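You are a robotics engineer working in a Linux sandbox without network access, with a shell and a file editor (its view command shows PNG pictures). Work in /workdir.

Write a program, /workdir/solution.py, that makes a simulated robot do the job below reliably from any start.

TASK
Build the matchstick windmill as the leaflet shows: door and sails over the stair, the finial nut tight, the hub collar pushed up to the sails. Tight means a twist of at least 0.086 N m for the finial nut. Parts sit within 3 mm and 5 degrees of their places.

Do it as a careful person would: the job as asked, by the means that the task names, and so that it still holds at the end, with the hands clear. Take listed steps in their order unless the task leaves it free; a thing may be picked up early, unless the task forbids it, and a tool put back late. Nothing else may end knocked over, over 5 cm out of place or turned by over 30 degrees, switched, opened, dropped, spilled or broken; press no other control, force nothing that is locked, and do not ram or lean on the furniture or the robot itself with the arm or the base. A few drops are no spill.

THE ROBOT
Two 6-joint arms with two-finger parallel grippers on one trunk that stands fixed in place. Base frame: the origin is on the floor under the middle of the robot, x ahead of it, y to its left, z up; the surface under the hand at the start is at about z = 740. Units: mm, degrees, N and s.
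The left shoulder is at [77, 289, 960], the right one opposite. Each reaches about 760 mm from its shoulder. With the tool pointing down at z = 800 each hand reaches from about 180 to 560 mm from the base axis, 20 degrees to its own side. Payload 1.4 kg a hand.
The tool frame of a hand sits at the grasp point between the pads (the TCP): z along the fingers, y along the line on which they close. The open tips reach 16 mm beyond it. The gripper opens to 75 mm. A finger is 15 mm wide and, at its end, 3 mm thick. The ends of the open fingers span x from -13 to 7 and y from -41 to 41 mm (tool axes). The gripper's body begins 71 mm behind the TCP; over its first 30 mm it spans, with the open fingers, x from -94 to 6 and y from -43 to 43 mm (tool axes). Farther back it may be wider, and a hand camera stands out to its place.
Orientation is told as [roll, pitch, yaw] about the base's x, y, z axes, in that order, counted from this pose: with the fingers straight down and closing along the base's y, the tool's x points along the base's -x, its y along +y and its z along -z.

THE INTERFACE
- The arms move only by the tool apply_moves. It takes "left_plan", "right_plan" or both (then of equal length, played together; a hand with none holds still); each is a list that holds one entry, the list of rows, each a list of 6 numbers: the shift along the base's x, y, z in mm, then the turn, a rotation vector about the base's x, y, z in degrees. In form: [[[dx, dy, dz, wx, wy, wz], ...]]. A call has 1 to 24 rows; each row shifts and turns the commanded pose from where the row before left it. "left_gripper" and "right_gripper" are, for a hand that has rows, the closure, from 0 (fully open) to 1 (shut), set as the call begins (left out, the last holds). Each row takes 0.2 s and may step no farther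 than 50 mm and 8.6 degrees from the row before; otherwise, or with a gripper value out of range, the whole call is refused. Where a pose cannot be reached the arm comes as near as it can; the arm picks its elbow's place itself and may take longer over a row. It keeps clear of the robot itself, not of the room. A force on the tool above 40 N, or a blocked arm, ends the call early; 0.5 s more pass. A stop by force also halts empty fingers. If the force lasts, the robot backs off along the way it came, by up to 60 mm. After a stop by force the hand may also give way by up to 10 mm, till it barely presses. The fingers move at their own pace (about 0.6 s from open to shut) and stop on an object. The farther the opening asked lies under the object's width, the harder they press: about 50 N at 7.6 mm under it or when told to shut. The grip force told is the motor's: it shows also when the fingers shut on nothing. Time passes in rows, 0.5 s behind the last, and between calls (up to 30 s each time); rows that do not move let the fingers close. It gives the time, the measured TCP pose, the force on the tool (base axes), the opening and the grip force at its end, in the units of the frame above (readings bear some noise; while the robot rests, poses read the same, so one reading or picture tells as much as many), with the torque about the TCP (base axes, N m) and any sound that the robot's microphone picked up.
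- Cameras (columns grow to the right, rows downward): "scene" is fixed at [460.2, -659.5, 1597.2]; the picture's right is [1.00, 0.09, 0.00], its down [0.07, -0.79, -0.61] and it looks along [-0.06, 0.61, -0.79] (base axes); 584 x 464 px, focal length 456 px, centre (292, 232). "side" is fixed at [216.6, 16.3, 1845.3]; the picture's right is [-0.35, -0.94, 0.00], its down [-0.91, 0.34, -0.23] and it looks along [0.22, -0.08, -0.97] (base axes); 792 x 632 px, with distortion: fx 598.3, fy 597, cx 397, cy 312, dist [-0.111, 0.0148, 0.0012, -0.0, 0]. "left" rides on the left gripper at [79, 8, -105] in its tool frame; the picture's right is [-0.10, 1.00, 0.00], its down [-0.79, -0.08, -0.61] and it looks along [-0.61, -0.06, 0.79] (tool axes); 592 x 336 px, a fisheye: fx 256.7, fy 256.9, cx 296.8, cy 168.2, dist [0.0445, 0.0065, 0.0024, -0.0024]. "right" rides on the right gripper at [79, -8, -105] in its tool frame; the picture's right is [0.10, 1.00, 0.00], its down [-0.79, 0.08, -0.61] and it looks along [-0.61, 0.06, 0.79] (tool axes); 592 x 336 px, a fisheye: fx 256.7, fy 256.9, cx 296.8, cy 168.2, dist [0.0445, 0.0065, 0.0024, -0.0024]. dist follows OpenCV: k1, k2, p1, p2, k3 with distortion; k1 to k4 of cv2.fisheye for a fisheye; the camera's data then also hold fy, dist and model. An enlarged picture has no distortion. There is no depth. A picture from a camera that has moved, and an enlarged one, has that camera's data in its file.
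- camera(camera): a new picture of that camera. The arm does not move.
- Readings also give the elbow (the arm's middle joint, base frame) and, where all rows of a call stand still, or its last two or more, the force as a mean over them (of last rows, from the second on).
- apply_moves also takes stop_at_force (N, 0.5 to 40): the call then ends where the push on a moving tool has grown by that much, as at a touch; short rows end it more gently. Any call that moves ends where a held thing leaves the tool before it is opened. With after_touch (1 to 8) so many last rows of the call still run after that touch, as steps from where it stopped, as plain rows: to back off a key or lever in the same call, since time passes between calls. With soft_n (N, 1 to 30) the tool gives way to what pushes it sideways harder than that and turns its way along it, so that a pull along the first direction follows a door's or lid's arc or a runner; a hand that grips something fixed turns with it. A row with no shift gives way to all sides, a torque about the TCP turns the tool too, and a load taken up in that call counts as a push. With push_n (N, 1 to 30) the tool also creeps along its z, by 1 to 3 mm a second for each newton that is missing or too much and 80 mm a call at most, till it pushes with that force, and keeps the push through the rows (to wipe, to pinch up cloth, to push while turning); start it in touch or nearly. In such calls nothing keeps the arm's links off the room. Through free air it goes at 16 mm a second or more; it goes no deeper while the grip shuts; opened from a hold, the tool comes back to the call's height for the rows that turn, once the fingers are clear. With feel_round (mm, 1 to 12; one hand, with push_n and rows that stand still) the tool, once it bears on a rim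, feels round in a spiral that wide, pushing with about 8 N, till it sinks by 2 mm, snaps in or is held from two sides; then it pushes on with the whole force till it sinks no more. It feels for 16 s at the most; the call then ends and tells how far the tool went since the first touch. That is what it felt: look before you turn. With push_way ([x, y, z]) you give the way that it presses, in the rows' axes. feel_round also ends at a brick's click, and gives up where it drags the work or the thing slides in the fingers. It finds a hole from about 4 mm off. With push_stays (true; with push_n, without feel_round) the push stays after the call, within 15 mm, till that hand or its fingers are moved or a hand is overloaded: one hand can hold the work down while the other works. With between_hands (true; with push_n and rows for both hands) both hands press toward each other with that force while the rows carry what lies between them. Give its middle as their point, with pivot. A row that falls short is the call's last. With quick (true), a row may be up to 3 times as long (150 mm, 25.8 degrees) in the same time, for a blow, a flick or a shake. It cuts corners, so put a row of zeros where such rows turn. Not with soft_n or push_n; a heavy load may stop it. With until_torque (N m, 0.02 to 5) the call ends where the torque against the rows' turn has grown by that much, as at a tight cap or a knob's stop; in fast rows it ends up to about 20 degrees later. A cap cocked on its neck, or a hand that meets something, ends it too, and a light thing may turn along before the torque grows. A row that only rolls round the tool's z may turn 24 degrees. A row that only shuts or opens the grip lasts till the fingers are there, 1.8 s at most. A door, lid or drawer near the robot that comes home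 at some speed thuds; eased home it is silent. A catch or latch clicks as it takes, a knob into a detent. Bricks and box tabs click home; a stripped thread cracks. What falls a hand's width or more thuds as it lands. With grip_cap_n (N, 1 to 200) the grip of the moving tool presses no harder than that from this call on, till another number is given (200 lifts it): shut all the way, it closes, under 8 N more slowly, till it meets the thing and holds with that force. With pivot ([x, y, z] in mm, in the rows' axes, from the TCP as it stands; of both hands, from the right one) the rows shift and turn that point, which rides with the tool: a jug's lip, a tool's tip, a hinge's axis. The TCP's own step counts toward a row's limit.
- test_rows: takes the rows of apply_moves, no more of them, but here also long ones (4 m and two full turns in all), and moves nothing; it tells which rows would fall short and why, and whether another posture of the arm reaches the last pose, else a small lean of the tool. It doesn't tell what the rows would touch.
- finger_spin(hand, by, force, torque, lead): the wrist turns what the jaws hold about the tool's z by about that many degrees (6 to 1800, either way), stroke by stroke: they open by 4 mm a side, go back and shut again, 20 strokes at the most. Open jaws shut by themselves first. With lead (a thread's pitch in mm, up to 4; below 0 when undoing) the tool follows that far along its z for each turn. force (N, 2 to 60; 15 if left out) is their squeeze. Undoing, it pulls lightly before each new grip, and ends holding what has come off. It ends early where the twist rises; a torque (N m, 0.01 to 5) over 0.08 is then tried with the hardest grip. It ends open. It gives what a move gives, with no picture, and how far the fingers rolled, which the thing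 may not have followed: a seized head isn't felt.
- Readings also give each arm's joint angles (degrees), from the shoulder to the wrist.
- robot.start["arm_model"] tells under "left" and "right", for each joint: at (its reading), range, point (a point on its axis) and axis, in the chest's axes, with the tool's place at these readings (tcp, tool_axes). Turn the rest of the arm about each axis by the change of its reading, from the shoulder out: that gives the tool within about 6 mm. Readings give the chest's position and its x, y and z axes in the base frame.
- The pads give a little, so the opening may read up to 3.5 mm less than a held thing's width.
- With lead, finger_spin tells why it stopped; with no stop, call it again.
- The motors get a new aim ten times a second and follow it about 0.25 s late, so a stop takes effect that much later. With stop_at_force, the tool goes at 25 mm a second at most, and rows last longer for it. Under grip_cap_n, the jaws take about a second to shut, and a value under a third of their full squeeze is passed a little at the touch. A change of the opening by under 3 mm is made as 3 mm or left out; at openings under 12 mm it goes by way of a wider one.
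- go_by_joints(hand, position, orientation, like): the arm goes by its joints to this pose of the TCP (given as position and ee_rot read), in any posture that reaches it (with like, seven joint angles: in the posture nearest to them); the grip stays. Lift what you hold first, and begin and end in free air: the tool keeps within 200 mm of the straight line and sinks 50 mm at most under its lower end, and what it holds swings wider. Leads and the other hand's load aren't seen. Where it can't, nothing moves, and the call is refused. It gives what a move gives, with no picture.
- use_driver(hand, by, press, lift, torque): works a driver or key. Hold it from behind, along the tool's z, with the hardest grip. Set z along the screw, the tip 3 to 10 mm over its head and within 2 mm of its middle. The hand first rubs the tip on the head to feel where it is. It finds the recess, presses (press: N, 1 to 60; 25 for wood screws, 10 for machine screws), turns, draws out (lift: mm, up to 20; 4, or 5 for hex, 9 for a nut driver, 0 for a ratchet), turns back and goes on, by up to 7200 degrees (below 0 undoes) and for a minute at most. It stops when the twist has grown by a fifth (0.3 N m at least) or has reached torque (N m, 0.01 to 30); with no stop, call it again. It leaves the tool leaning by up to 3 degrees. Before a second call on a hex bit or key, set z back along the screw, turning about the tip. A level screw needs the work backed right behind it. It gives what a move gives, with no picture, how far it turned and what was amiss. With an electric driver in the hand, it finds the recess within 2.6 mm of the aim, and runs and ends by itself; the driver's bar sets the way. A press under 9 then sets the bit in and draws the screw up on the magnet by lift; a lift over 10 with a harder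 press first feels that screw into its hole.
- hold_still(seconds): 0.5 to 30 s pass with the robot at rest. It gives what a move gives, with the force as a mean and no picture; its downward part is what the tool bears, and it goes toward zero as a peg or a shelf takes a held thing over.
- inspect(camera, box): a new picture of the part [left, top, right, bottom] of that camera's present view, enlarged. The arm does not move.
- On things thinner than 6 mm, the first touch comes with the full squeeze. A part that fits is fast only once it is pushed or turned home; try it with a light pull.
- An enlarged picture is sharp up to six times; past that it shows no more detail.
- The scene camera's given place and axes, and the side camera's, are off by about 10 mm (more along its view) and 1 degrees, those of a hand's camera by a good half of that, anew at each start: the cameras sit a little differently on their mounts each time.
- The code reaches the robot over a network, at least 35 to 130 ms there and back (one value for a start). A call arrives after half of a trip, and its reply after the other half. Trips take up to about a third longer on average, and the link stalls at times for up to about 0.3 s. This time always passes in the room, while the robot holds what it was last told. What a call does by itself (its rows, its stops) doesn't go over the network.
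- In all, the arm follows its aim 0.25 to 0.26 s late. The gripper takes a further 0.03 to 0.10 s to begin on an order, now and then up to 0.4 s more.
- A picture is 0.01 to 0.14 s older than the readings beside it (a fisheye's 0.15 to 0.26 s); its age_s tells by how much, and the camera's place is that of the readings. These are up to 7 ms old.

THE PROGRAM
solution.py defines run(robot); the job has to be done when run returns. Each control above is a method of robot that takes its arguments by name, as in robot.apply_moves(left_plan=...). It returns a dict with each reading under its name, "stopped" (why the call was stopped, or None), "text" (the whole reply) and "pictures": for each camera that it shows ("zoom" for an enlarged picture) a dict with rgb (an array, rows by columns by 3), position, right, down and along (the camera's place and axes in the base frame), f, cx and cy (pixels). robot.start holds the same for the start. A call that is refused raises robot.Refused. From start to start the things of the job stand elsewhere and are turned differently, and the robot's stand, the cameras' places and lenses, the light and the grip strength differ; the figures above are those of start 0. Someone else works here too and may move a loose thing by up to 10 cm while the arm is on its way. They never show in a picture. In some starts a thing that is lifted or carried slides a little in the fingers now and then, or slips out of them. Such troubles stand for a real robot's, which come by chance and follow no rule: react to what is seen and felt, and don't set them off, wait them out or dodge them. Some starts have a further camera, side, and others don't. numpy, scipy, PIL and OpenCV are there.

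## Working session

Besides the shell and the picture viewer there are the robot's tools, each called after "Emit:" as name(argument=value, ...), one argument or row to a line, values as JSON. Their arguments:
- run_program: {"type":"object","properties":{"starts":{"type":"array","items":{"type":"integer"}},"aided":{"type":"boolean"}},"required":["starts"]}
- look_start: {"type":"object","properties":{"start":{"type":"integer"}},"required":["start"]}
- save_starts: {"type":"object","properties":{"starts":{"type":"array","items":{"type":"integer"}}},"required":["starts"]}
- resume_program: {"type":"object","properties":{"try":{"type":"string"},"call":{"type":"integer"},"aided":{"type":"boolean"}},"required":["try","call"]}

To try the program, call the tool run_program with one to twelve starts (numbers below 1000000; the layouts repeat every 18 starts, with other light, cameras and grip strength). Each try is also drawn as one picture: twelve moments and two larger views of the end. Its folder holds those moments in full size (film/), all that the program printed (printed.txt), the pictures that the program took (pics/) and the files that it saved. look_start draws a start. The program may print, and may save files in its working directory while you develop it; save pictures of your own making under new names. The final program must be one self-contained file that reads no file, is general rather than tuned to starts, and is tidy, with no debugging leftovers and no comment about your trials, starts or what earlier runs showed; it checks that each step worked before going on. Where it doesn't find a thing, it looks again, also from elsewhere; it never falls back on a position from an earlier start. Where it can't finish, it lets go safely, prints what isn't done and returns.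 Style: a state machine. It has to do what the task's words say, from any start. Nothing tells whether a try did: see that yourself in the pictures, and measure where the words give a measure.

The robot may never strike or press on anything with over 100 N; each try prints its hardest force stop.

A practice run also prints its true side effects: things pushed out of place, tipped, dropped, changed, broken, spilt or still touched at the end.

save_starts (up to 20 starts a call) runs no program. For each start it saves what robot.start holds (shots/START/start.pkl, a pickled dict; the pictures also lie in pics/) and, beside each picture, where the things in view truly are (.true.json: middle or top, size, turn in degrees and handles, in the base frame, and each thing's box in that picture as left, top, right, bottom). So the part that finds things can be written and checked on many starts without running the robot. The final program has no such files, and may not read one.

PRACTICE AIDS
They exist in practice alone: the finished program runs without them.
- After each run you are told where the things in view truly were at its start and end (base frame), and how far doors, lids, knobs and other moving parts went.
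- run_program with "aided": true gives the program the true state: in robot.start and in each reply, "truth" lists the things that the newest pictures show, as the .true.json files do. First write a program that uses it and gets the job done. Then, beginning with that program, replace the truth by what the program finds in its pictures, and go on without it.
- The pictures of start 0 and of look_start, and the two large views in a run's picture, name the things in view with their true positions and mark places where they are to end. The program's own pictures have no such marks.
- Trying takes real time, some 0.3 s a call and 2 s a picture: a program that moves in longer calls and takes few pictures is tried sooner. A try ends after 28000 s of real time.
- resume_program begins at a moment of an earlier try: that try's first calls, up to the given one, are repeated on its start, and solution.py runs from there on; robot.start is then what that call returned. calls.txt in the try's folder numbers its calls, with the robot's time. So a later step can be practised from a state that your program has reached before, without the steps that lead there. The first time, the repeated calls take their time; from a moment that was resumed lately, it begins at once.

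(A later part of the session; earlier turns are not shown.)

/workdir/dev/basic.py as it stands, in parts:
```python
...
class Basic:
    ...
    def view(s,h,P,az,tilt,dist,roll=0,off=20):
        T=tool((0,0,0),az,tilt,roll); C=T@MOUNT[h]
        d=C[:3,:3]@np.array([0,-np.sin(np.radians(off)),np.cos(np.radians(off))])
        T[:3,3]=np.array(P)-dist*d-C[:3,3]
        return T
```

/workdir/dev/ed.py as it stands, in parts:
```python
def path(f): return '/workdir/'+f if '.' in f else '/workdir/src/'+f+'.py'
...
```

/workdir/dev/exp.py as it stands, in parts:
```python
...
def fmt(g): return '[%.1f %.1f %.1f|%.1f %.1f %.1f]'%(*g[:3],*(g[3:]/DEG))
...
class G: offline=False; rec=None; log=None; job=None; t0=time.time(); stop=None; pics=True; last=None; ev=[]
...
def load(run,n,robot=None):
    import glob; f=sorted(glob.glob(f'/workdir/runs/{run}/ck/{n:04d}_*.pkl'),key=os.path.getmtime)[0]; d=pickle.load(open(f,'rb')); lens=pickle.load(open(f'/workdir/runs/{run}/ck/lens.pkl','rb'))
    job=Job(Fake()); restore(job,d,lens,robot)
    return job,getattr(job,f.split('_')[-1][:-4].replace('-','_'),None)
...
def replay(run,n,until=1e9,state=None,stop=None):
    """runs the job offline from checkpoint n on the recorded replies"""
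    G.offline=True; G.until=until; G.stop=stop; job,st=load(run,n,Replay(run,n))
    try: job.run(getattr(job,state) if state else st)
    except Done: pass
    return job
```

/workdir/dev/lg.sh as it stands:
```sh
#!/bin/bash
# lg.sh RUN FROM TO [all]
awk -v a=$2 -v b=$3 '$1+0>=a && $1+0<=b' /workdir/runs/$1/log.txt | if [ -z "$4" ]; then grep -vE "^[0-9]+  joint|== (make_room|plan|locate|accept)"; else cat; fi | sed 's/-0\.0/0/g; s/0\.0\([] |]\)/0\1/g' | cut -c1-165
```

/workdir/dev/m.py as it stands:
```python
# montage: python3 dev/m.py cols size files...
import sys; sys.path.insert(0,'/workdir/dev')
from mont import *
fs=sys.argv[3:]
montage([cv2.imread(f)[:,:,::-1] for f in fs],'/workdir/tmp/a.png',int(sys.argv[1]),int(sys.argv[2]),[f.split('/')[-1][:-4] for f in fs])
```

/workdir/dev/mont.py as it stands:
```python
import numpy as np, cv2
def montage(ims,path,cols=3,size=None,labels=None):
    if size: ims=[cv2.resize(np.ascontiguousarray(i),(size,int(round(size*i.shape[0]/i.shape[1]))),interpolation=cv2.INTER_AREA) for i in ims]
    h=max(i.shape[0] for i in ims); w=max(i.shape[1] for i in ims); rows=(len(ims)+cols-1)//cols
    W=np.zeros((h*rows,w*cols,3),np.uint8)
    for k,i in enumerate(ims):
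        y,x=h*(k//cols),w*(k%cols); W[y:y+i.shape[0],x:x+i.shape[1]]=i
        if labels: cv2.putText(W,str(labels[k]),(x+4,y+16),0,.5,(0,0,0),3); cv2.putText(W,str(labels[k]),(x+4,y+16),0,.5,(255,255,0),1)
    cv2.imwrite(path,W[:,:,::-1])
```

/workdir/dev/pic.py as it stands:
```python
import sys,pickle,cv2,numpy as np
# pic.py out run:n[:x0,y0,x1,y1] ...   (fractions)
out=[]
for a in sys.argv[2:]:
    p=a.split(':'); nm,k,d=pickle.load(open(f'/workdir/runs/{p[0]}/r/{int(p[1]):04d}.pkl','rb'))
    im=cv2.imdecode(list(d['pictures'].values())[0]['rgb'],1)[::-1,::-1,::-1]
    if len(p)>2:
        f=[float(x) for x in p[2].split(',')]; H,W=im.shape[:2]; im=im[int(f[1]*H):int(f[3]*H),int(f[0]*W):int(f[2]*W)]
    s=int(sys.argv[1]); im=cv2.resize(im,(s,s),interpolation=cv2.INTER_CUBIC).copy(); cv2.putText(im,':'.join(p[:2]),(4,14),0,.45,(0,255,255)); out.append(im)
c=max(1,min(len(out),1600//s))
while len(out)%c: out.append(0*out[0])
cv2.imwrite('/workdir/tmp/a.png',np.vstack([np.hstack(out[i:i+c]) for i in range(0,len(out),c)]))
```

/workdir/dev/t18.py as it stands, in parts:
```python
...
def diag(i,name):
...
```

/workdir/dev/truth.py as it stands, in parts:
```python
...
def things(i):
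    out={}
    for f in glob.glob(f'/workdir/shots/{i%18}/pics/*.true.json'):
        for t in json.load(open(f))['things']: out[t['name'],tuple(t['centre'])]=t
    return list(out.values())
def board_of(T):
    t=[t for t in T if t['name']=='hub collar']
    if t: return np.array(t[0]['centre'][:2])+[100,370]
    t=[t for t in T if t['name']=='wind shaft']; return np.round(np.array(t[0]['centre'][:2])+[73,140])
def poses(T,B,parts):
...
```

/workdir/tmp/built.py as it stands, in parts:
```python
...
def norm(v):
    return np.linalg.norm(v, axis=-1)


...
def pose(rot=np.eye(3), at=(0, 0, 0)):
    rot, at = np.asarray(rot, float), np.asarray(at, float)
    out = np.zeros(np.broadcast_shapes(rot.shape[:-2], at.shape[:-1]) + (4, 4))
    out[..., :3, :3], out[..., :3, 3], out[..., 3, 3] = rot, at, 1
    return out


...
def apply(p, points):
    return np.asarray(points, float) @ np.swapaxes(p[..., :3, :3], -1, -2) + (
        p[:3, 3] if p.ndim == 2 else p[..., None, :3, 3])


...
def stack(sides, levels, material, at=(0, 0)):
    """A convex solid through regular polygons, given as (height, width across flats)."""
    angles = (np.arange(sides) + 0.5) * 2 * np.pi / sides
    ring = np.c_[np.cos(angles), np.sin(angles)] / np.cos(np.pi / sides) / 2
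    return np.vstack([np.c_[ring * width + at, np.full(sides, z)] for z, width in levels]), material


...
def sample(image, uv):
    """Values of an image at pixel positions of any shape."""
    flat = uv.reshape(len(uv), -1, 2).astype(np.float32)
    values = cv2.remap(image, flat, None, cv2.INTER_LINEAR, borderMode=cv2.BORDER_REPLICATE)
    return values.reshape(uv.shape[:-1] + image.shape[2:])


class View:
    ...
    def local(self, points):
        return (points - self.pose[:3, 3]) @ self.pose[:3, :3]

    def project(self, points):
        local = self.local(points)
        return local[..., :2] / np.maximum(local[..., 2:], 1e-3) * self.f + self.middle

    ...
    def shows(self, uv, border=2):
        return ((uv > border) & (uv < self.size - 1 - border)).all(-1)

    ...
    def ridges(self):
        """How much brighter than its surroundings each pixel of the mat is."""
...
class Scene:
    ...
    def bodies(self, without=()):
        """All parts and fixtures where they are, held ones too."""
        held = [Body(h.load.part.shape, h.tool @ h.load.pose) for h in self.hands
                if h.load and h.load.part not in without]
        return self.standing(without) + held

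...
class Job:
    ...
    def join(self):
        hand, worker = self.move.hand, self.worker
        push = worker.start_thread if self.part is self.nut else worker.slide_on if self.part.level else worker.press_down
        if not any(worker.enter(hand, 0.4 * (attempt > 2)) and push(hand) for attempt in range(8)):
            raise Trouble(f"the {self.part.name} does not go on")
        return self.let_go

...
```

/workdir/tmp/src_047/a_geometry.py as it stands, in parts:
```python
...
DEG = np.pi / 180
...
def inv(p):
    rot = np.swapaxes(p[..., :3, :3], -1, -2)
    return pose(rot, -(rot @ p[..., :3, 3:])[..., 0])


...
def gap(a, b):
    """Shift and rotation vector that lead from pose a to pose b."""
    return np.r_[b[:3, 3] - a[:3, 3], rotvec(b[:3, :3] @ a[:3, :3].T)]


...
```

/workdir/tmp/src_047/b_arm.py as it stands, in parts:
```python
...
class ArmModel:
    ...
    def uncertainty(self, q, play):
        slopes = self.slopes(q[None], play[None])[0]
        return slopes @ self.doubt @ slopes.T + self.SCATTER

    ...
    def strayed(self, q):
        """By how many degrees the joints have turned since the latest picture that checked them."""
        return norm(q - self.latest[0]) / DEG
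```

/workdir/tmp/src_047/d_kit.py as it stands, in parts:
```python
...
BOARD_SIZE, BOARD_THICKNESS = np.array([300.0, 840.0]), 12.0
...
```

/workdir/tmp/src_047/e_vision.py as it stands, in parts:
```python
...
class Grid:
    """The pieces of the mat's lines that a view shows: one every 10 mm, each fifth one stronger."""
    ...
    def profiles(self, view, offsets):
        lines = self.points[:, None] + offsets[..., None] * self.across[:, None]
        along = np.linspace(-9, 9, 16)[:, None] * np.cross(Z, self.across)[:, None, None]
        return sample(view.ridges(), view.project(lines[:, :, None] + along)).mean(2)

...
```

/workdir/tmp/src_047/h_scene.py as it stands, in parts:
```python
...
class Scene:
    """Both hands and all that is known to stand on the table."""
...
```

```bash
cd /workdir; python3 - <<'E'
import pickle,numpy as np
for n in range(590,604):
    nm,k,d=pickle.load(open(f'/workdir/runs/047_start43/r/{n:04d}.pkl','rb'))
    p=k.get('left_plan'); print(n,nm[:5],{a:b for a,b in k.items() if 'plan' not in a and a not in('like','position','orientation','box')},p and len(p[0]),p and np.round(p[0][0],1),d.get('left_position'),d.get('left_ft_force'),d.get('left_grip_width'),d.get('left_grasp_force'))
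nm,k,d=pickle.load(open(f'/workdir/runs/047_start43/r/0597.pkl','rb')); print(np.round(k['left_plan'][0][:5],1)); print(d['text'][:600])
E
dev/lg.sh 047_start39 505 545 all | cut -c1-180; dev/lg.sh 047_start44 520 535 all | cut -c1-180
```

```text
590 inspe {'camera': 'right'} None None None None None None
591 apply {'left_gripper': 1.0, 'grip_cap_n': 12} 1 [0. 0. 0. 0. 0. 0.] [446.9, 166.6, 973.8] [-2.3, 2.7, -0.2] 17.2 10.6
592 apply {'until_torque': 0.1} 24 [-0.1  2.6 11.5 -2.  -2.2 -5.4] [445.6, 180.4, 976.4] [-3.6, -1.4, -1.5] 17.0 10.2
593 apply {'until_torque': 0.1} 2 [ 0.3  0.4 -0.3  0.2 -0.2 -3.9] [446.5, 181.0, 975.7] [-4.6, -0.1, -1.6] 17.0 10.3
594 apply {'left_gripper': 0.52} 1 [0. 0. 0. 0. 0. 0.] [446.8, 182.1, 975.6] [-4.3, -0.5, -1.2] 36.0 0.0
595 apply {} 16 [-1.  -2.   5.9  0.2 -1.3  3.8] [449.7, 163.8, 973.4] [-3.4, 2.5, -2.0] 36.0 0.0
596 apply {'left_gripper': 1.0, 'grip_cap_n': 12} 1 [0. 0. 0. 0. 0. 0.] [447.6, 167.0, 973.5] [-2.0, 2.1, -0.1] 16.3 16.5
597 apply {'until_torque': 0.1} 24 [ 0.   3.1 12.2 -2.  -2.2 -5.3] [447.7, 168.8, 978.9] [-0.7, -0.1, 1.1] 16.2 15.6
598 go_by {'hand': 'left'} None None [447.2, 168.7, 978.7] [0.1, 0.6, -0.7] 16.2 15.8
599 apply {'left_gripper': 0.52} 1 [0. 0. 0. 0. 0. 0.] [447.2, 168.6, 978.7] [-1.1, -0.1, 0.1] 36.2 0.0
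600 apply {} 2 [-3.7 -4.8 -6.5  0.9  1.6  3.3] [443.1, 164.5, 973.6] [-2.9, 2.7, -0.6] 36.2 0.1
601 apply {'left_gripper': 1.0, 'grip_cap_n': 12} 1 [0. 0. 0. 0. 0. 0.] [442.7, 165.5, 973.9] [-2.9, 2.3, -0.2] 16.6 7.8
602 apply {'until_torque': 0.1} 24 [ 0.2  3.7 12.2 -2.  -2.2 -5.2] [443.1, 182.6, 976.7] [-3.3, 0.5, 0.0] 16.6 7.0
603 apply {'until_torque': 0.1} 2 [ 0.3  0.4 -0.3  0.2 -0.2 -3.9] [444.3, 183.5, 975.8] [-4.1, -1.1, -0.5] 16.6 7.8
[[ 0.   3.1 12.2 -2.  -2.2 -5.3]
 [-0.2  0.8  0.6  0.5 -0.4 -4. ]
 [-0.3  0.4  0.6  0.5 -0.4 -4.1]
 [-0.3  0.5  0.6  0.5 -0.4 -4. ]
 [-0.3  0.5  0.5  0.5 -0.4 -4. ]]
t: 1148.0
left_position: [447.7, 168.8, 978.9]
left_ee_rot: [-8.7, -34.2, 39.0]
left_ft_force: [-0.7, -0.1, 1.1]
left_moment: [-0.02, 0.0, -0.02]
left_grip_width: 16.2
left_grasp_force: 15.6
left_joint angles: [24.1, 12.3, 0.0, 94.1, 48.4, 115.3, 54.7]
left_elbow: [129.9, 268.9, 1217.9]
right_position: [478.3, -40.0, 1058.1]
right_ee_rot: [0.0, -62.9, 95.9]
right_ft_force: [0.3, -0.6, 0.0]
right_moment: [0.01, -0.01, 0.0]
right_grip_width: 33.4
right_grasp_force: 0.0
right_joint angles: [17.1, 38.7, 0.0, 47.4, 73.2, 29.2, -66.6]
right_elbow: [236.8, -246.1, 1165.9]
left joints allow a turn abo
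506  stroke 12 False [0.06, 04, 0.05]
509  closed 16.8 17.8
511  stroke 12 False [02, 01, 0.12]
514  closed 17.2 17.8
515   <apply_moves> stopped in row 16 (left hand): the torque grew by the amount asked; the commanded pose is now the measured one
516  stroke 12 True [0.0, 04, 0.08]
519  joint own [-1.2 1.1 0.1|0 -0.3 19.6] 0.33 par [-1.2 1.0 0.1|0.1 -0.3 19.6] 0.82 1.0
519 !! the finial nut is not seen on its screw watch_nut<screw_down<tighten<run
519 == recover finial nut 1348s
522 == tighten finial nut 1350s
522  strokes left 32.0 34.0 -70.0
530  joint own [1.5 2.0 0.9|-1.1 1.2 -0.6] 0.51 par [0.1 0.9 0.2|-0.7 0.8 -0.6] 0.09 0.2
530 !! the finial nut is not seen on its screw watch_nut<screw_down<tighten<run
530 == recover finial nut 1360s
532 == tighten finial nut 1361s
532  strokes left 32.0 34.0 -70.0
540  joint own [1.4 1.8 1.1|-1.1 1.3 0.3] 0.52 par [0.5 0.6 0.2|-0.7 0.6 0.3] 0.09 0.2
540 !! the finial nut is not seen on its screw watch_nut<screw_down<tighten<run
540 == recover finial nut 1370s
542 == review finial nut 1371s
520  closed 17.0 17.8
522  stroke 12 False [0.01, -0.11, 0.05]
525  closed 16.0 17.8
527  stroke 12 False [01, -0.11, 0.08]
530  joint own [0.4 -0.4 -0.6|0.5 0.5 0.2] 0.80 par [0 -0.1 0.1|0 0.1 0.1] 0.77 1.0
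530  nut 0.7 False
531  closed 0 17.8
531 !! the fingers have not closed on the finial nut as they should close_on<twist<<genexpr><screw_down<tighten
531 == recover finial nut 1463s
535 == tighten finial nut 1469s
535  strokes left 40 26.0 -78.0
```

```bash
cd /workdir; python3 - <<'E'
import pickle,numpy as np
for n in range(519,535):
    nm,k,d=pickle.load(open(f'/workdir/runs/047_start44/r/{n:04d}.pkl','rb'))
    p=k.get('left_plan'); print(n,nm[:5],{a:b for a,b in k.items() if 'plan' not in a and a not in('like','position','orientation','box')},p and len(p[0]),p and np.round(p[0][0],1),d.get('left_position'),d.get('left_ft_force'),d.get('left_grip_width'),d.get('left_grasp_force'))
E
python3 dev/m.py 3 500 runs/047_start44/o/0530_joint* runs/047_start39/o/0519_joint* runs/047_start39/o/0530_joint*
```

```text
519 apply {} 16 [-0.3 -1.2  6.2  0.6 -1.2  4.2] [489.7, 80.1, 969.5] [-3.5, 2.4, -1.8] 35.9 0.0
520 apply {'left_gripper': 1.0, 'grip_cap_n': 12} 1 [0. 0. 0. 0. 0. 0.] [488.8, 81.4, 969.4] [-4.0, 5.3, 0.0] 17.0 7.5
521 apply {'until_torque': 0.1} 24 [ 2.1  1.7 13.8 -2.6 -1.5 -5.7] [495.4, 93.8, 971.8] [-5.1, 1.4, -0.4] 16.0 12.8
522 apply {'until_torque': 0.1} 2 [ 0.4  0.1  0.4 -0.3 -0.1 -3.9] [497.0, 93.4, 972.8] [-6.2, 0.3, -0.3] 16.0 12.7
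523 apply {'left_gripper': 0.52} 1 [0. 0. 0. 0. 0. 0.] [493.1, 91.9, 973.1] [-5.1, 1.1, -1.5] 35.9 0.0
524 apply {} 16 [-0.2 -1.2  6.2  0.6 -1.2  4.2] [491.9, 79.5, 970.7] [-3.8, 4.0, -1.4] 35.9 0.0
525 apply {'left_gripper': 1.0, 'grip_cap_n': 12} 1 [0. 0. 0. 0. 0. 0.] [489.6, 81.8, 970.7] [-1.7, 1.8, -0.4] 16.0 12.9
526 apply {'until_torque': 0.1} 24 [ 2.   1.5 13.8 -2.6 -1.5 -5.7] [495.5, 93.1, 973.4] [-4.7, 0.3, -1.3] 16.0 12.6
527 apply {'until_torque': 0.1} 2 [ 0.4  0.1  0.4 -0.3 -0.1 -3.9] [497.2, 93.4, 973.9] [-5.2, 1.2, -1.8] 16.0 12.9
528 apply {'left_gripper': 0.52} 1 [0. 0. 0. 0. 0. 0.] [493.9, 92.0, 974.2] [-4.2, 1.1, -1.7] 35.9 0.1
529 apply {} 16 [-0.2 -1.1  6.2  0.6 -1.2  4.3] [491.2, 79.0, 970.7] [-4.6, 4.1, -1.8] 35.9 0.0
530 inspe {'camera': 'right'} None None None None None None
531 apply {'left_gripper': 1.0, 'grip_cap_n': 12} 1 [0. 0. 0. 0. 0. 0.] [488.6, 80.8, 972.6] [-1.4, 0.9, -0.2] 0.0 23.1
532 go_by {'hand': 'left'} None None [488.9, 81.3, 972.9] [-0.8, -0.4, 0.6] 0.0 23.0
533 apply {'left_gripper': 0.84} 1 [0. 0. 0. 0. 0. 0.] [488.9, 81.2, 972.9] [-0.3, 1.0, -0.6] 12.0 0.0
534 apply {} 6 [-3.5 -0.5 19.4 -0.6 -1.6  0.6] [476.5, 74.8, 988.2] [0.4, 0.2, -1.7] 12.0 0.1
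```

View /workdir/tmp/a.png

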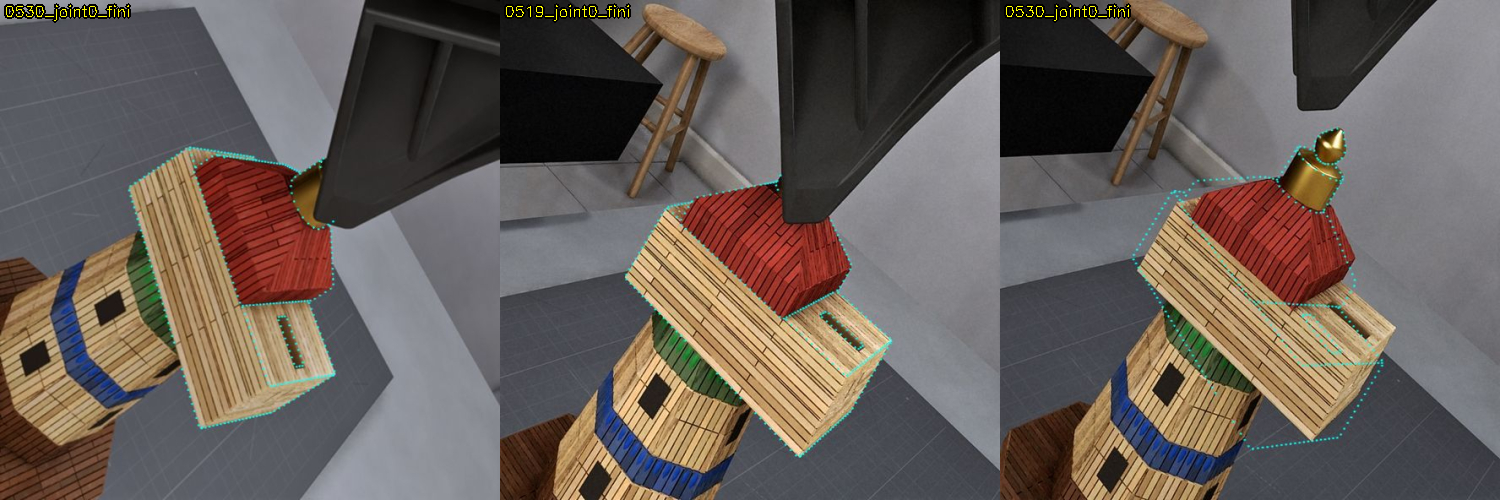

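```bash
cd /workdir; grep -h -B3 "lies otherwise" runs/047_start*/log.txt | grep -E "confirm|seen|!!" | cut -c1-130; for r in 37 43 44; do grep -m2 "seen finial" runs/047_start$r/log.txt; done; python3 dev/m.py 4 380 $(for r in 37 43 44; do ls runs/047_start$r/o/*confirm_fini* | head -3; done) runs/047_start46/o/*confirm_door* runs/047_start46/o/*confirm_wind*
```

```text
410  confirm [0.4 -0.7 0.0|0.0 -0.0 -1.1] s0.10 c-0.1 cam 0.64/45
410  seen finial nut [   2.6 -128.1    8.9] up [1.0, -0.0, 0.0] s0.87 c2.2 lead 7.8 n1
410 !! the finial nut lies otherwise than was thought confirm<take<take<run
416  confirm [0.0 0.0 0.0|-0.0 -0.0 -0.0] s0.03 c-1.5 cam 0.31/26
416  seen finial nut [  14.6 -135.9    8.9] up [0.97, -0.26, 0.0] s0.83 c2.1 lead 8.8 n1
416 !! the finial nut lies otherwise than was thought confirm<take<take<run
422  confirm [-0.0 -0.4 -0.0|-0.0 0.0 -0.2] s0.03 c-1.4 cam 0.52/32
422  seen finial nut [   3.  -128.5    8.9] up [0.97, -0.26, 0.0] s0.77 c2.1 lead 8.1 n1
422 !! the finial nut lies otherwise than was thought confirm<take<take<run
426  confirm [-0.1 0.4 0.0|0.0 -0.0 -0.1] s0.17 c0.9 cam 0.00/0
426  seen finial nut [-167.1 -346.6   -3.1] up [1.0, -0.0, 0.0] s0.88 c1.5 lead 6.5 n1
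426 !! the finial nut lies otherwise than was thought confirm<take<take<run
370  confirm [-0.3 0.4 0.0|0.0 0.0 0.7] s0.28 c0.7 cam 0.68/26
370  seen finial nut [ -70.2 -405.2    8.1] up [0.86, 0.51, 0.01] s0.77 c2.1 lead 2.4 n1
370 !! the finial nut lies otherwise than was thought confirm<take<take<run
113  confirm [0.0 -0.0 0.0|0.0 0.0 -0.0] s0.00 c-2.3 cam 0.86/352
113  seen door tier [-83.1 220.9  20.6] up [0.0, -0.0, 1.0] s0.77 c2.3 lead 0.1 n1
113 !! the door tier lies otherwise than was thought confirm<take<take<run
716  confirm [-0.7 0.2 -0.0|0.0 -0.0 -0.8] s0.17 c-1.2 cam 0.69/205
716  seen wind shaft [ -58.  -146.4    7.9] up [-0.0, 1.0, 0.0] s0.96 c1.8 lead 12.4 n1
716 !! the wind shaft lies otherwise than was thought confirm<take<take<run
57  seen finial nut [  -7.1 -132.1    8.9] up [1.0, -0.0, 0.0] s0.75 c1.8 lead 24.7 n4
410  seen finial nut [   2.6 -128.1    8.9] up [1.0, -0.0, 0.0] s0.87 c2.2 lead 7.8 n1
109  seen finial nut [-170.7 -353.8   -3.1] up [1.0, 0.0, 0.0] s0.46 c1.8 lead 4.3 n2
426  seen finial nut [-167.1 -346.6   -3.1] up [1.0, -0.0, 0.0] s0.88 c1.5 lead 6.5 n1
55  seen finial nut [ -73.6 -409.3    9.3] up [0.99, 0.11, -0.08] s0.72 c1.4 lead 2.5 n1
363  seen finial nut [ -73.  -409.1    8.1] up [0.97, 0.26, -0.02] s0.62 c1.4 lead 12.1 n2
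```

View /workdir/tmp/a.png

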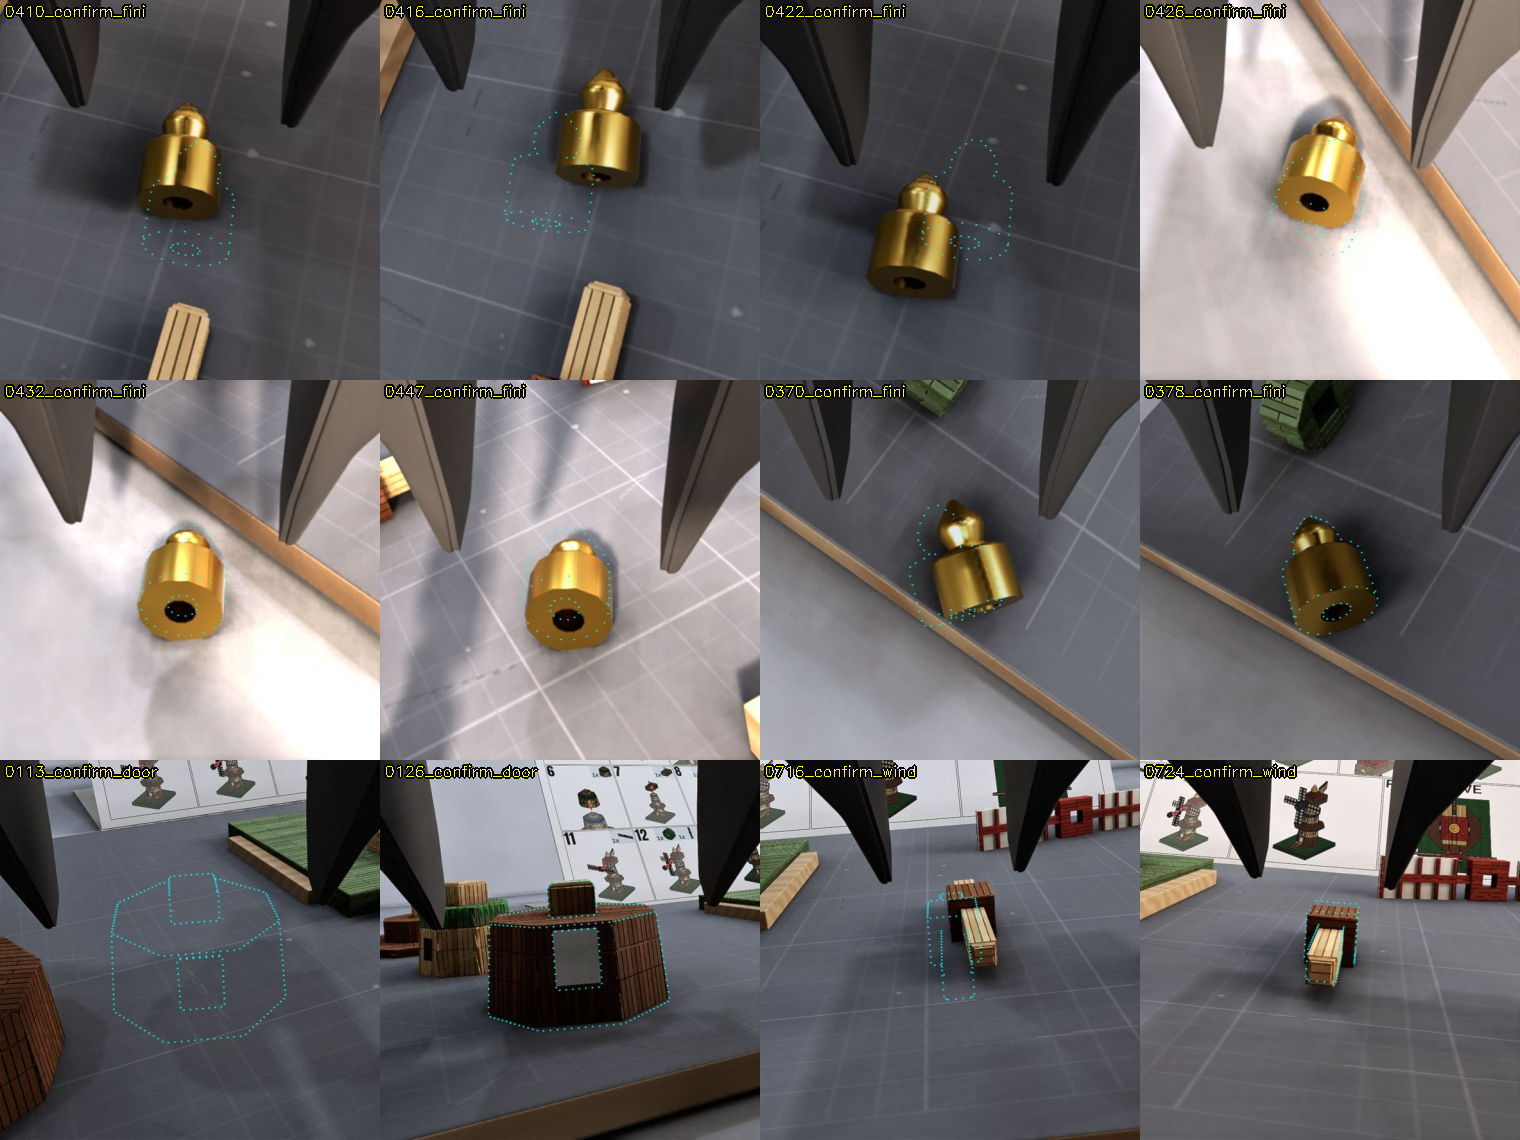

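```bash
cd /workdir; export OMP_NUM_THREADS=1 OPENBLAS_NUM_THREADS=1; cat dev/t33.py; cat > dev/t42.py <<'E'
from exp import *
import h_scene
old=Scene.place_camera
def pc(self,hand,view,reach=2.0,learn=True):
    e=view.pose; st=hand.model.strayed(hand.q); u=np.sqrt(np.diag(hand.model.uncertainty(hand.q,hand.play)))
    r=old(self,hand,view,reach,learn); f=view.fit
    print(G.rec.n,hand.name,'ok' if r else '--','%.2f/%d/%d'%(f.share,f.count,f.expected),fmt(gap(e@inv(view.mount),f.pose@inv(view.mount))),'strayed %.0f'%st,'unc',fmt(u),'q',(hand.q/DEG).round())
    return r
Scene.place_camera=pc; G.pics=False
replay(sys.argv[1],int(sys.argv[2]),int(sys.argv[3]))
E
cd dev; python3 - <<'E'
import sys; sys.path[:0]=['/workdir/src']
import os; os.chdir('/workdir')
import truth as TR
T=TR.things(1); B=TR.board_of(T); print(B,[(k,v) for k,v in T.items() if 'nut' in k] if isinstance(T,dict) else [t for t in T if 'nut' in str(t)])
E
grep -n "== take fin" ../runs/047_start37/log.txt; python3 t42.py 047_start37 $(grep -m1 "== take fin" ../runs/047_start37/log.txt | cut -d' ' -f1) 432 | grep -v "==" | cut -c1-190; sed -n 95,176p ../src/b_arm.py
```

```text
from exp import *
G.pics=len(sys.argv)>4
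replay(sys.argv[1],int(sys.argv[2]),int(sys.argv[3]))
309:404 == take finial nut 761s
318:412 == take finial nut 774s
327:418 == take finial nut 786s
338:429 == take finial nut 819s
404  plan R cost 11.3 w 17.8 open 33.8 33.8 lean 90 q [ 23.  30. 120. -67.  39.  -2.]
409 right -- 0.64/45/70 [3.1 0.4 -0.6|-0.0 -0.2 0.2] strayed 145 unc [0.6 0.6 0.6|0.1 0.2 0.1] q [26. 51. 68. 55. 89. 13.]
410 right ok 0.75/420/561 [3.8 0.5 -0.5|0.0 0.0 0.2] strayed 145 unc [0.6 0.6 0.6|0.1 0.2 0.1] q [26. 51. 68. 55. 89. 13.]
410  confirm [0.4 -0.7 0.0|0.0 -0.0 -1.1] s0.10 c-0.1 cam 0.64/45
410  seen finial nut [   2.6 -128.1    8.9] up [1.0, -0.0, 0.0] s0.87 c2.2 lead 7.7 n1
setback: the finial nut lies otherwise than was thought
410 !! the finial nut lies otherwise than was thought confirm<take<take<run
412  plan R cost 16.2 w 17.8 open 33.8 33.8 lean 80 q [ 24.  24. 115. -40.  41. -13.]
415 right -- 0.31/26/84 [-3.1 1.0 -0.2|0.1 0.3 0.1] strayed 42 unc [0.6 0.6 0.6|0.1 0.2 0.1] q [19. 67. 41. 73. 73.  3.]
416 right ok 0.79/228/290 [-0.6 -3.6 -2.8|-0.0 0.1 0.9] strayed 42 unc [0.6 0.6 0.6|0.1 0.2 0.1] q [19. 67. 41. 73. 73.  3.]
416  confirm [0.1 0.0 0.0|-0.0 -0.0 -0.0] s0.03 c-1.5 cam 0.31/26
416  seen finial nut [  14.6 -135.9    8.9] up [1.0, -0.0, 0.0] s0.86 c2.1 lead 8.9 n1
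setback: the finial nut lies otherwise than was thought
416 !! the finial nut lies otherwise than was thought confirm<take<take<run
418  plan R cost 17.5 w 17.8 open 23.8 33.8 lean 90 q [ 23.  30. 120. -67.  39.  -2.]
421 right -- 0.52/32/62 [-0.1 0.2 -0.7|0.1 0.1 -0.1] strayed 31 unc [0.6 0.6 0.7|0.1 0.2 0.1] q [24. 57. 58. 59. 89. 10.]
422 right ok 0.82/260/319 [0.7 4.0 -1.0|0.2 -0.1 0.1] strayed 31 unc [0.6 0.6 0.7|0.1 0.2 0.1] q [24. 57. 58. 59. 89. 10.]
422  confirm [0.1 -0.3 -0.0|0.0 0.0 -0.2] s0.03 c-1.4 cam 0.52/32
422  seen finial nut [   2.9 -128.4    8.9] up [1.0, -0.0, 0.0] s0.71 c2.1 lead 6.7 n1
setback: the finial nut lies otherwise than was thought
422 !! the finial nut lies otherwise than was thought confirm<take<take<run
428 left ok 0.79/613/777 [0.9 -0.9 0.9|-0.1 -0.2 -0.2] strayed 87 unc [0.5 0.6 0.6|0.1 0.1 0.1] q [ 10.   8. 107.  30.  55. -15.]
429 right ok 0.82/655/802 [0.7 0.0 0.9|0.1 -0.1 -0.0] strayed 102 unc [0.5 0.5 0.5|0.1 0.1 0.1] q [ 29.  -4. 120.  15.  74. -17.]
429  mill sta 0.7/1.3(0.8) doo 1.0/0.2(0.9) wid 1.0/0.3(0.8) gal 1.2/0.8(0.5) med 1.5/0.9(1.0) nar 1.9/1.9(0.9) hea 2.3/1.3(0.8) roo 2.4/2.7(1.0) cam 0.79/613 0.82/655
429  plan R cost 18.2 w 17.8 open 33.8 33.8 lean 91 q [ 23.  30. 120. -69.  39.  -2.]
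    turns = rotvec(rot.reshape(-1, 3, 3)).reshape(rot.shape[:-1])
    return np.concatenate([b[..., :3, 3] - a[..., :3, 3], turns], -1)


class ArmModel:
    """Where the tool truly is for given readings, learnt from the pictures of its camera.

    The unknowns are the stand's offset, the joints' offsets, their give under load, their
    backlash and the tool's offset. play tells, from -1 to 1, to which side each backlash is taken up.
    """

    BACKLASH = np.radians([0.12, 0.1, 0.08, 0.4, 0.28, 0.3])
    USUAL = np.r_[np.zeros(12), np.radians([0.0, 0.03, 0.0, 0.7, 2.0, 1.0]), BACKLASH, np.zeros(6)]
    SPREAD = np.r_[30, 30, 8, np.radians([1.2, 1.2, 3, 1, 1, 1.5, 2.5, 2.5, 2.5]),
                   np.radians([0.01, 0.1, 0.2, 1.0, 1.5, 1.5]), BACKLASH / 2, 2, 2, 2, [0.8 * DEG] * 3]
    SCATTER = spread(0.5, 0.13)

    def __init__(self, side):
        self.side, self.x = side, self.USUAL.copy()
        self.doubt = np.diag(self.SPREAD ** 2)
        self.sightings = []
        self.latest = np.zeros(6), np.zeros(6)

    def ends(self, x):
        base = shift(shoulder(self.side))
        return base @ small_motion(x[..., :6]) @ inv(base), small_motion(x[..., 24:])

    def bend(self, q, play, x):
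        return x[..., 6:12] + x[..., 12:18] * weight_torques(self.side, q) - x[..., 18:24] * play

    def smooth(self, q, play, x):
        stand, offset = self.ends(x)
        return stand @ forward(self.side, q + self.bend(q, play, x)) @ offset

    def nearby(self, q):
        """What the smooth model missed in the latest picture, fading with the distance from it."""
        seen_at, missed = self.latest
        return small_motion(missed * np.exp(-(norm(q - seen_at)[..., None] / (30 * DEG)) ** 2))

    def true(self, q, play=0.0):
        return self.smooth(q, play, self.x) @ self.nearby(q)

    def joints(self, tool, play=0.0, rounds=2):
        """The joint readings at which the tool truly has the given poses."""
        stand, offset = self.ends(self.x)
        q = inverse(self.side, inv(stand) @ tool @ inv(offset)) - self.x[6:12]
        for _ in range(rounds):
            bent = inverse(self.side, inv(stand) @ tool @ inv(offset @ self.nearby(q)))
            q = bent - self.bend(q, play, self.x)
        return q

    def slopes(self, q, play):
        steps = np.diag(self.SPREAD) * 1e-3
        changed = self.smooth(q[:, None], play[:, None], self.x + steps)
        return np.swapaxes(gaps(self.smooth(q, play, self.x)[:, None], changed), 1, 2) / steps.sum(0)

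    def uncertainty(self, q, play):
        slopes = self.slopes(q[None], play[None])[0]
        return slopes @ self.doubt @ slopes.T + self.SCATTER

    def learn(self, q, play, tool, doubt):
        """Takes in that the tool was seen at a pose, with the given covariance."""
        self.sightings.append((q, play, tool, np.linalg.inv(doubt + self.SCATTER)))
        qs, plays, tools, weights = (np.array(a) for a in zip(*self.sightings[-80:]))
        for step in range(3):
            slopes, misses = self.slopes(qs, plays), gaps(self.smooth(qs, plays, self.x), tools)
            trust = 1 / (1 + np.einsum("ni,nij,nj->n", misses, weights, misses) / 30)
            trust[-1] = trust[-1] if step else 1
            weighted = np.swapaxes(slopes, 1, 2) @ (weights * trust[:, None, None])
            self.doubt = np.linalg.inv((weighted @ slopes).sum(0) + np.diag(self.SPREAD ** -2))
            pull = (weighted @ misses[..., None]).sum(0)[:, 0]
            self.x += self.doubt @ (pull - (self.x - self.USUAL) / self.SPREAD ** 2)
        modelled = self.smooth(q, play, self.x)
        self.correct(q, play, moved(modelled, self.SCATTER @ weights[-1] @ gap(modelled, tool)))

    def correct(self, q, play, tool):
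        """Makes the model give a pose at some readings, and nearly so round them."""
        self.latest = q, gap(np.eye(4), inv(self.smooth(q, play, self.x)) @ tool)

    def strayed(self, q):
        """By how many degrees the joints have turned since the latest picture that checked them."""
        return norm(q - self.latest[0]) / DEGTraceback (most recent call last):
  File "<stdin>", line 3, in <module>
ModuleNotFoundError: No module named 'truth'
```

```bash
cd /workdir; export OMP_NUM_THREADS=1 OPENBLAS_NUM_THREADS=1; python3 - <<'E'
import sys; sys.path[:0]=['/workdir/src','/workdir/dev']
from exp import *
T=TR.things(1); B=TR.board_of(T); job,_=load('047_start37',404); Q=TR.poses(T,B,job.parts); p=job.nut
print(B,apply(Q['finial nut'],p.shape.centre)-[*B,752], p.centre-job.scene.board.pose[:3,3])
E
grep -n "seen finial\|closed\|confirm\|missed" runs/047_start37/log.txt | awk -F: '$2+0>400 && $2+0<445' | cut -c1-140; python3 dev/pic.py 500 047_start37:410 047_start37:416 047_start37:422
```

```text
[474.  30.] [  -7. -132.    9.] [  -7.1 -132.1    8.9]
310:410  confirm [0.4 -0.7 0.0|0.0 -0.0 -1.1] s0.10 c-0.1 cam 0.64/45
311:410  seen finial nut [   2.6 -128.1    8.9] up [1.0, -0.0, 0.0] s0.87 c2.2 lead 7.8 n1
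312:410 !! the finial nut lies otherwise than was thought confirm<take<take<run
319:416  confirm [0.0 0.0 0.0|-0.0 -0.0 -0.0] s0.03 c-1.5 cam 0.31/26
320:416  seen finial nut [  14.6 -135.9    8.9] up [0.97, -0.26, 0.0] s0.83 c2.1 lead 8.8 n1
321:416 !! the finial nut lies otherwise than was thought confirm<take<take<run
328:422  confirm [-0.0 -0.4 -0.0|-0.0 0.0 -0.2] s0.03 c-1.4 cam 0.52/32
329:422  seen finial nut [   3.  -128.5    8.9] up [0.97, -0.26, 0.0] s0.77 c2.1 lead 8.1 n1
330:422 !! the finial nut lies otherwise than was thought confirm<take<take<run
339:434  confirm [-0.3 0.2 -0.0|0.0 -0.0 -0.3] s0.86 c2.2 cam 0.70/56
340:435  missed [-1.2 -0.6 1.0|0.0 -0.0 -0.0]
341:436  closed 15.8 17.8
```

View /workdir/tmp/a.png

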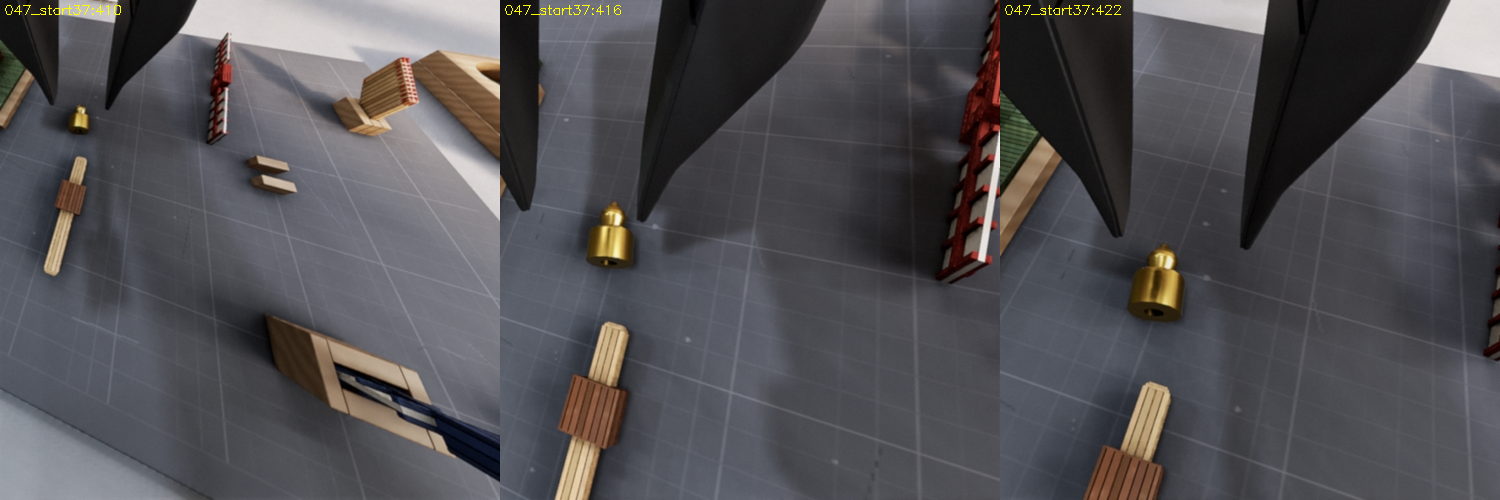

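```bash
cd /workdir; export OMP_NUM_THREADS=1 OPENBLAS_NUM_THREADS=1; sed -n 300,372p src/e_vision.py; cat > dev/t42.py <<'E'
from exp import *
import exp
old=Scene.place_camera
def pc(self,hand,view,reach=2.0,learn=True):
    e=view.pose; r=old(self,hand,view,reach,learn); f=view.fit
    if r:
        g=Grid(view,self.board,self.bodies([self.board])+view.screens); s=g.profiles(view,np.zeros(1))[:,0]
        loc=apply(inv(self.board.pose),g.points); out=[]
        for ax,way in ((0,-1),(1,1)):
            ph=np.round((BOARD_SIZE[ax]/2-way*loc[:,ax])/10).astype(int)%5
            out.append(' '.join('%4.1f'%(1000*s[(g.axis==ax)&(ph==k)].mean()) if ((g.axis==ax)&(ph==k)).sum()>2 else '   -' for k in range(5)))
        print('PC',G.rec.n,hand.name[0],'%.2f/%d'%(f.share,f.count),' | '.join(out),'d %.1f'%norm(gap(e@inv(view.mount),f.pose@inv(view.mount))[:3]))
    return r
Scene.place_camera=pc; G.pics=False
replay(sys.argv[1],int(sys.argv[2]),int(sys.argv[3]))
E
cd dev; (python3 t42.py 047_start37 404 470 | grep ^PC > ../tmp/pc1.txt &  python3 t42.py 047_start43 870 950 | grep ^PC > ../tmp/pc2.txt; wait); head -16 ../tmp/pc1.txt; head -24 ../tmp/pc2.txt
```

```text
    def __init__(self, at, doubt, agreeing):
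        self.pose, self.doubt = at, doubt
        self.count, self.expected = agreeing.sum(), len(agreeing)
        self.share = self.count / max(self.expected, 1)


class Guess(Body):
    """A body that is expected at a pose, within a doubt, and that moves with the thing that it is on."""

    def __init__(self, shape, at, doubt, on=None):
        super().__init__(shape, at)
        self.doubt, self.on = doubt, on


def joint_stiffness(things):
    """The inverse of the covariance of all the poses of some guesses and views."""
    own = np.eye(6 * len(things)).reshape(len(things), 6, len(things), 6)
    for k, thing in enumerate(things):
        if thing.on:
            own[k, :, things.index(thing.on)] = -carrying(thing.pose[:3, 3] - thing.on.pose[:3, 3])
    own = own.reshape(6 * len(things), -1)
    return own.T @ block_diag(*(np.linalg.inv(thing.doubt) for thing in things)) @ own


def fit_together(bodies, views, others, reach, starts=()):
    """Moves some guesses and the views' cameras until the edges are where the pictures show them."""
    things, shapes = bodies + views, [body.shape for body in bodies]
    expected, stiffness = [thing.pose for thing in things], joint_stiffness(things)
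    screens = [list(others) + [screen for screen in view.screens if screen.shape not in shapes] for view in views]
    for body, start in zip(bodies, starts):
        body.pose = start
    for reach in narrowing_reaches(reach):
        rows = []
        for (b, body), (v, view) in itertools.product(enumerate(bodies), enumerate(views)):
            rest = [other for other in bodies if other is not body] + screens[v]
            own, *measured = edge_rows(view, [body], rest, reach, body.pose[:3, 3])
            slopes = np.zeros((len(own), len(things), 6))
            slopes[:, b], slopes[:, len(bodies) + v] = own, -own @ carrying(body.pose[:3, 3] - view.pose[:3, 3])
            rows.append((slopes.reshape(len(own), 6 * len(things)), *measured))
        pull = stiffness @ np.concatenate([gap(thing.pose, at) for thing, at in zip(things, expected)])
        step, told, agreeing = robust_step(rows, reach, stiffness, pull)
        for thing, own in zip(things, step.reshape(-1, 6)):
            thing.pose = moved(thing.pose, own)
    doubt = np.linalg.inv(told + stiffness)
    counts = np.cumsum([len(row[0]) for row in rows])[len(views) - 1::len(views)]
    return [Fit(body.pose, doubt[6 * b:6 * b + 6, 6 * b:6 * b + 6], own)
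            for b, (body, own) in enumerate(zip(bodies, np.split(agreeing, counts)))]


def fit_shape(shape, expected, doubt, views, others, reach, start=None):
    """Fits one shape and leaves the cameras as they are."""
    views = [copy.copy(view) for view in views]
    return fit_together([Guess(shape, expected, doubt)], views, others, reach, [] if start is None else [start])[0]


def fit_camera(view, doubt, board, anchors, others, reach):
    """Moves a view's camera to where some known bodies and the mat, if one is given, are seen in their places."""
    expected, stiffness, grid = view.pose, np.linalg.inv(doubt), None
    others = list(others) + view.screens
    for reach in narrowing_reaches(reach):
        if board and reach < 3 and grid is None:
            grid = Grid(view, board, anchors + others)
            if len(grid.points) > 30:
                view.pose = moved(view.pose, -grid.lock(view, doubt))
        if grid is None:
            rows = [edge_rows(view, [board] * bool(board) + anchors, others, reach, view.pose[:3, 3])]
        else:
            rows = [edge_rows(view, anchors, [board] + others, reach, view.pose[:3, 3]),
                    grid.rows(view, reach)]
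        step, told, agreeing = robust_step(rows, reach, stiffness, stiffness @ gap(expected, view.pose))
        view.pose, doubt = moved(view.pose, -step), np.linalg.inv(told / 10 + stiffness)
    return Fit(view.pose, np.linalg.inv(told + stiffness / 25), agreeing)
PC 410 r 0.75/420  5.5 27.8  9.5 10.4  7.7 | 24.0  5.7  2.1  6.8 12.0 d 3.9
PC 416 r 0.79/228 13.1  9.5 30.7 10.6 11.6 | 18.1 28.6  2.1  2.6 11.2 d 4.6
PC 422 r 0.82/260 10.7 36.5 12.5 11.2 12.2 | 35.0  4.2  3.2 11.1 19.9 d 4.2
PC 428 l 0.79/613 20.4  8.1  7.9  8.8  7.3 | 12.0  0.5  3.8  8.5  8.2 d 1.6
PC 429 r 0.82/655 23.8  8.4  8.2  9.3  6.4 |  6.9  2.6  5.8  7.3  6.7 d 1.2
PC 434 r 0.72/302  7.0 27.3  8.0  7.6  7.2 | 30.7  3.4  0.8  7.0 14.6 d 2.4
PC 873 l 0.85/418 33.2 11.9 11.3 12.4 11.7 |  7.7  4.0 13.3 16.8  8.7 d 0.6
PC 875 l 0.86/790 30.5 10.7 10.5 11.6  9.8 | 12.9  6.9 16.1 16.0  8.6 d 0.8
PC 877 l 0.92/458 31.9 11.2 12.2 11.0  9.4 | 13.2 12.9 19.2 12.2  3.6 d 0.7
PC 879 l 0.94/419 38.8 14.0 13.5 14.2 13.4 | 14.0 13.8 20.3 14.1  3.1 d 0.3
PC 881 l 0.89/179 39.5 15.3 14.6 16.5 16.1 | 30.1 20.3 20.6  8.3 -1.2 d 0.8
PC 883 l 0.88/308 34.5 11.6 10.8 10.3  9.2 | 27.1 17.6 18.6 10.1  0.2 d 0.7
PC 886 l 0.68/489 12.4  6.7  7.3  8.8  6.0 | 10.7 -0.4  1.5  7.6 10.3 d 0.9
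PC 888 l 0.87/636 24.9 10.6 10.9 12.1  9.0 | 26.9  2.4  5.2 13.1 14.8 d 0.6
```

```bash
cd /workdir; export OMP_NUM_THREADS=1 OPENBLAS_NUM_THREADS=1; cat > dev/t43.py <<'E'
from exp import *
from scipy.signal import find_peaks
old=Scene.place_camera; ims=[]
def pc(self,hand,view,reach=2.0,learn=True):
    r=old(self,hand,view,reach,learn)
    if r and view.fit.count>400:
        xs,ys=np.arange(-150,150,.5),np.arange(-420,420,.5)
        P=apply(self.board.pose,np.stack(np.meshgrid(xs,ys,[0],indexing='ij'),-1).reshape(-1,3)); uv=view.project(P); ok=(view.shows(uv,4)&(view.local(P)[:,2]>40)&(norm(P-view.pose[:3,3])<520)).reshape(len(xs),-1)
        R=sample(view.ridges(),uv.reshape(len(xs),len(ys),2))*ok; n=((R!=0)).sum(0); prof=R.sum(0)/np.maximum(n,1)*(n>150)
        pk,_=find_peaks(prof,height=0.003,distance=8)
        print('PC',G.rec.n,' '.join('%.1f%s'%(ys[k],'*' if prof[k]>0.6*prof.max() else '') for k in pk))
        ims.append(np.clip(128+R*4000,0,255).astype(np.uint8))
    return r
Scene.place_camera=pc; G.pics=False
replay(sys.argv[1],int(sys.argv[2]),int(sys.argv[3]))
cv2.imwrite('/workdir/tmp/a.png',np.vstack([ims[0],ims[-1]]))
E
cd dev; python3 t43.py 047_start43 870 890 | grep ^PC
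```

```text
PC 873 70.5* 80.0 90.0* 100.0* 110.0 120.5 130.0 140.0* 150.0* 160.0 180.0 190.0* 199.5 209.5
PC 875 -90.5 -80.0* -70.0 -60.0 -50.5 -44.0 -30.0* -20.0 -10.0 -0.5 4.5 9.5 20.5* 30.0 40.0* 50.0 60.0 65.5 70.5 74.5 80.0 90.0 100.0 109.5 120.5 130.0 140.0 150.0* 160.0 165.0 169.5 180.5 190.0 200.0* 210.0 219.5 230.5 240.0 250.0* 260.0 269.5 280.5 290.5 300.0
PC 877 100.0 110.0 120.5 130.5 140.0* 150.0* 160.0 169.5 180.5 190.0 200.0* 210.0 220.0 230.5 240.0 250.0* 260.0 270.0* 290.5 300.0* 310.0* 320.0* 340.5 345.5 350.0 360.0 370.0* 390.5 400.0 410.0*
PC 879 100.0 110.0 130.5 140.0* 150.0* 160.0 180.5 190.0 200.0* 210.0 219.5 240.0 250.0* 260.0 269.5* 280.5 290.0 300.0* 310.0 320.0* 340.5 350.0* 360.0* 370.0* 390.0 400.0 410.0*
PC 886 -249.0 -230.0* -220.0 -210.5 -180.0* -170.0 -160.5 -130.0* -120.0 -110.0 -80.0* -70.0 -60.0 -50.0 -29.5* -20.0
PC 888 -260.5 -254.0 -240.0 -230.0* -220.0 -210.0 -200.5 -190.0 -180.0* -170.0 -160.0 -150.5 -139.5 -130.0* -120.0 -110.0 -100.5 -80.0* -70.0 -60.0 -55.5 -50.5 -43.5 -29.5* -20.0 -10.0* -0.5 5.0 9.5 20.5* 30.0 40.0* 50.0
```

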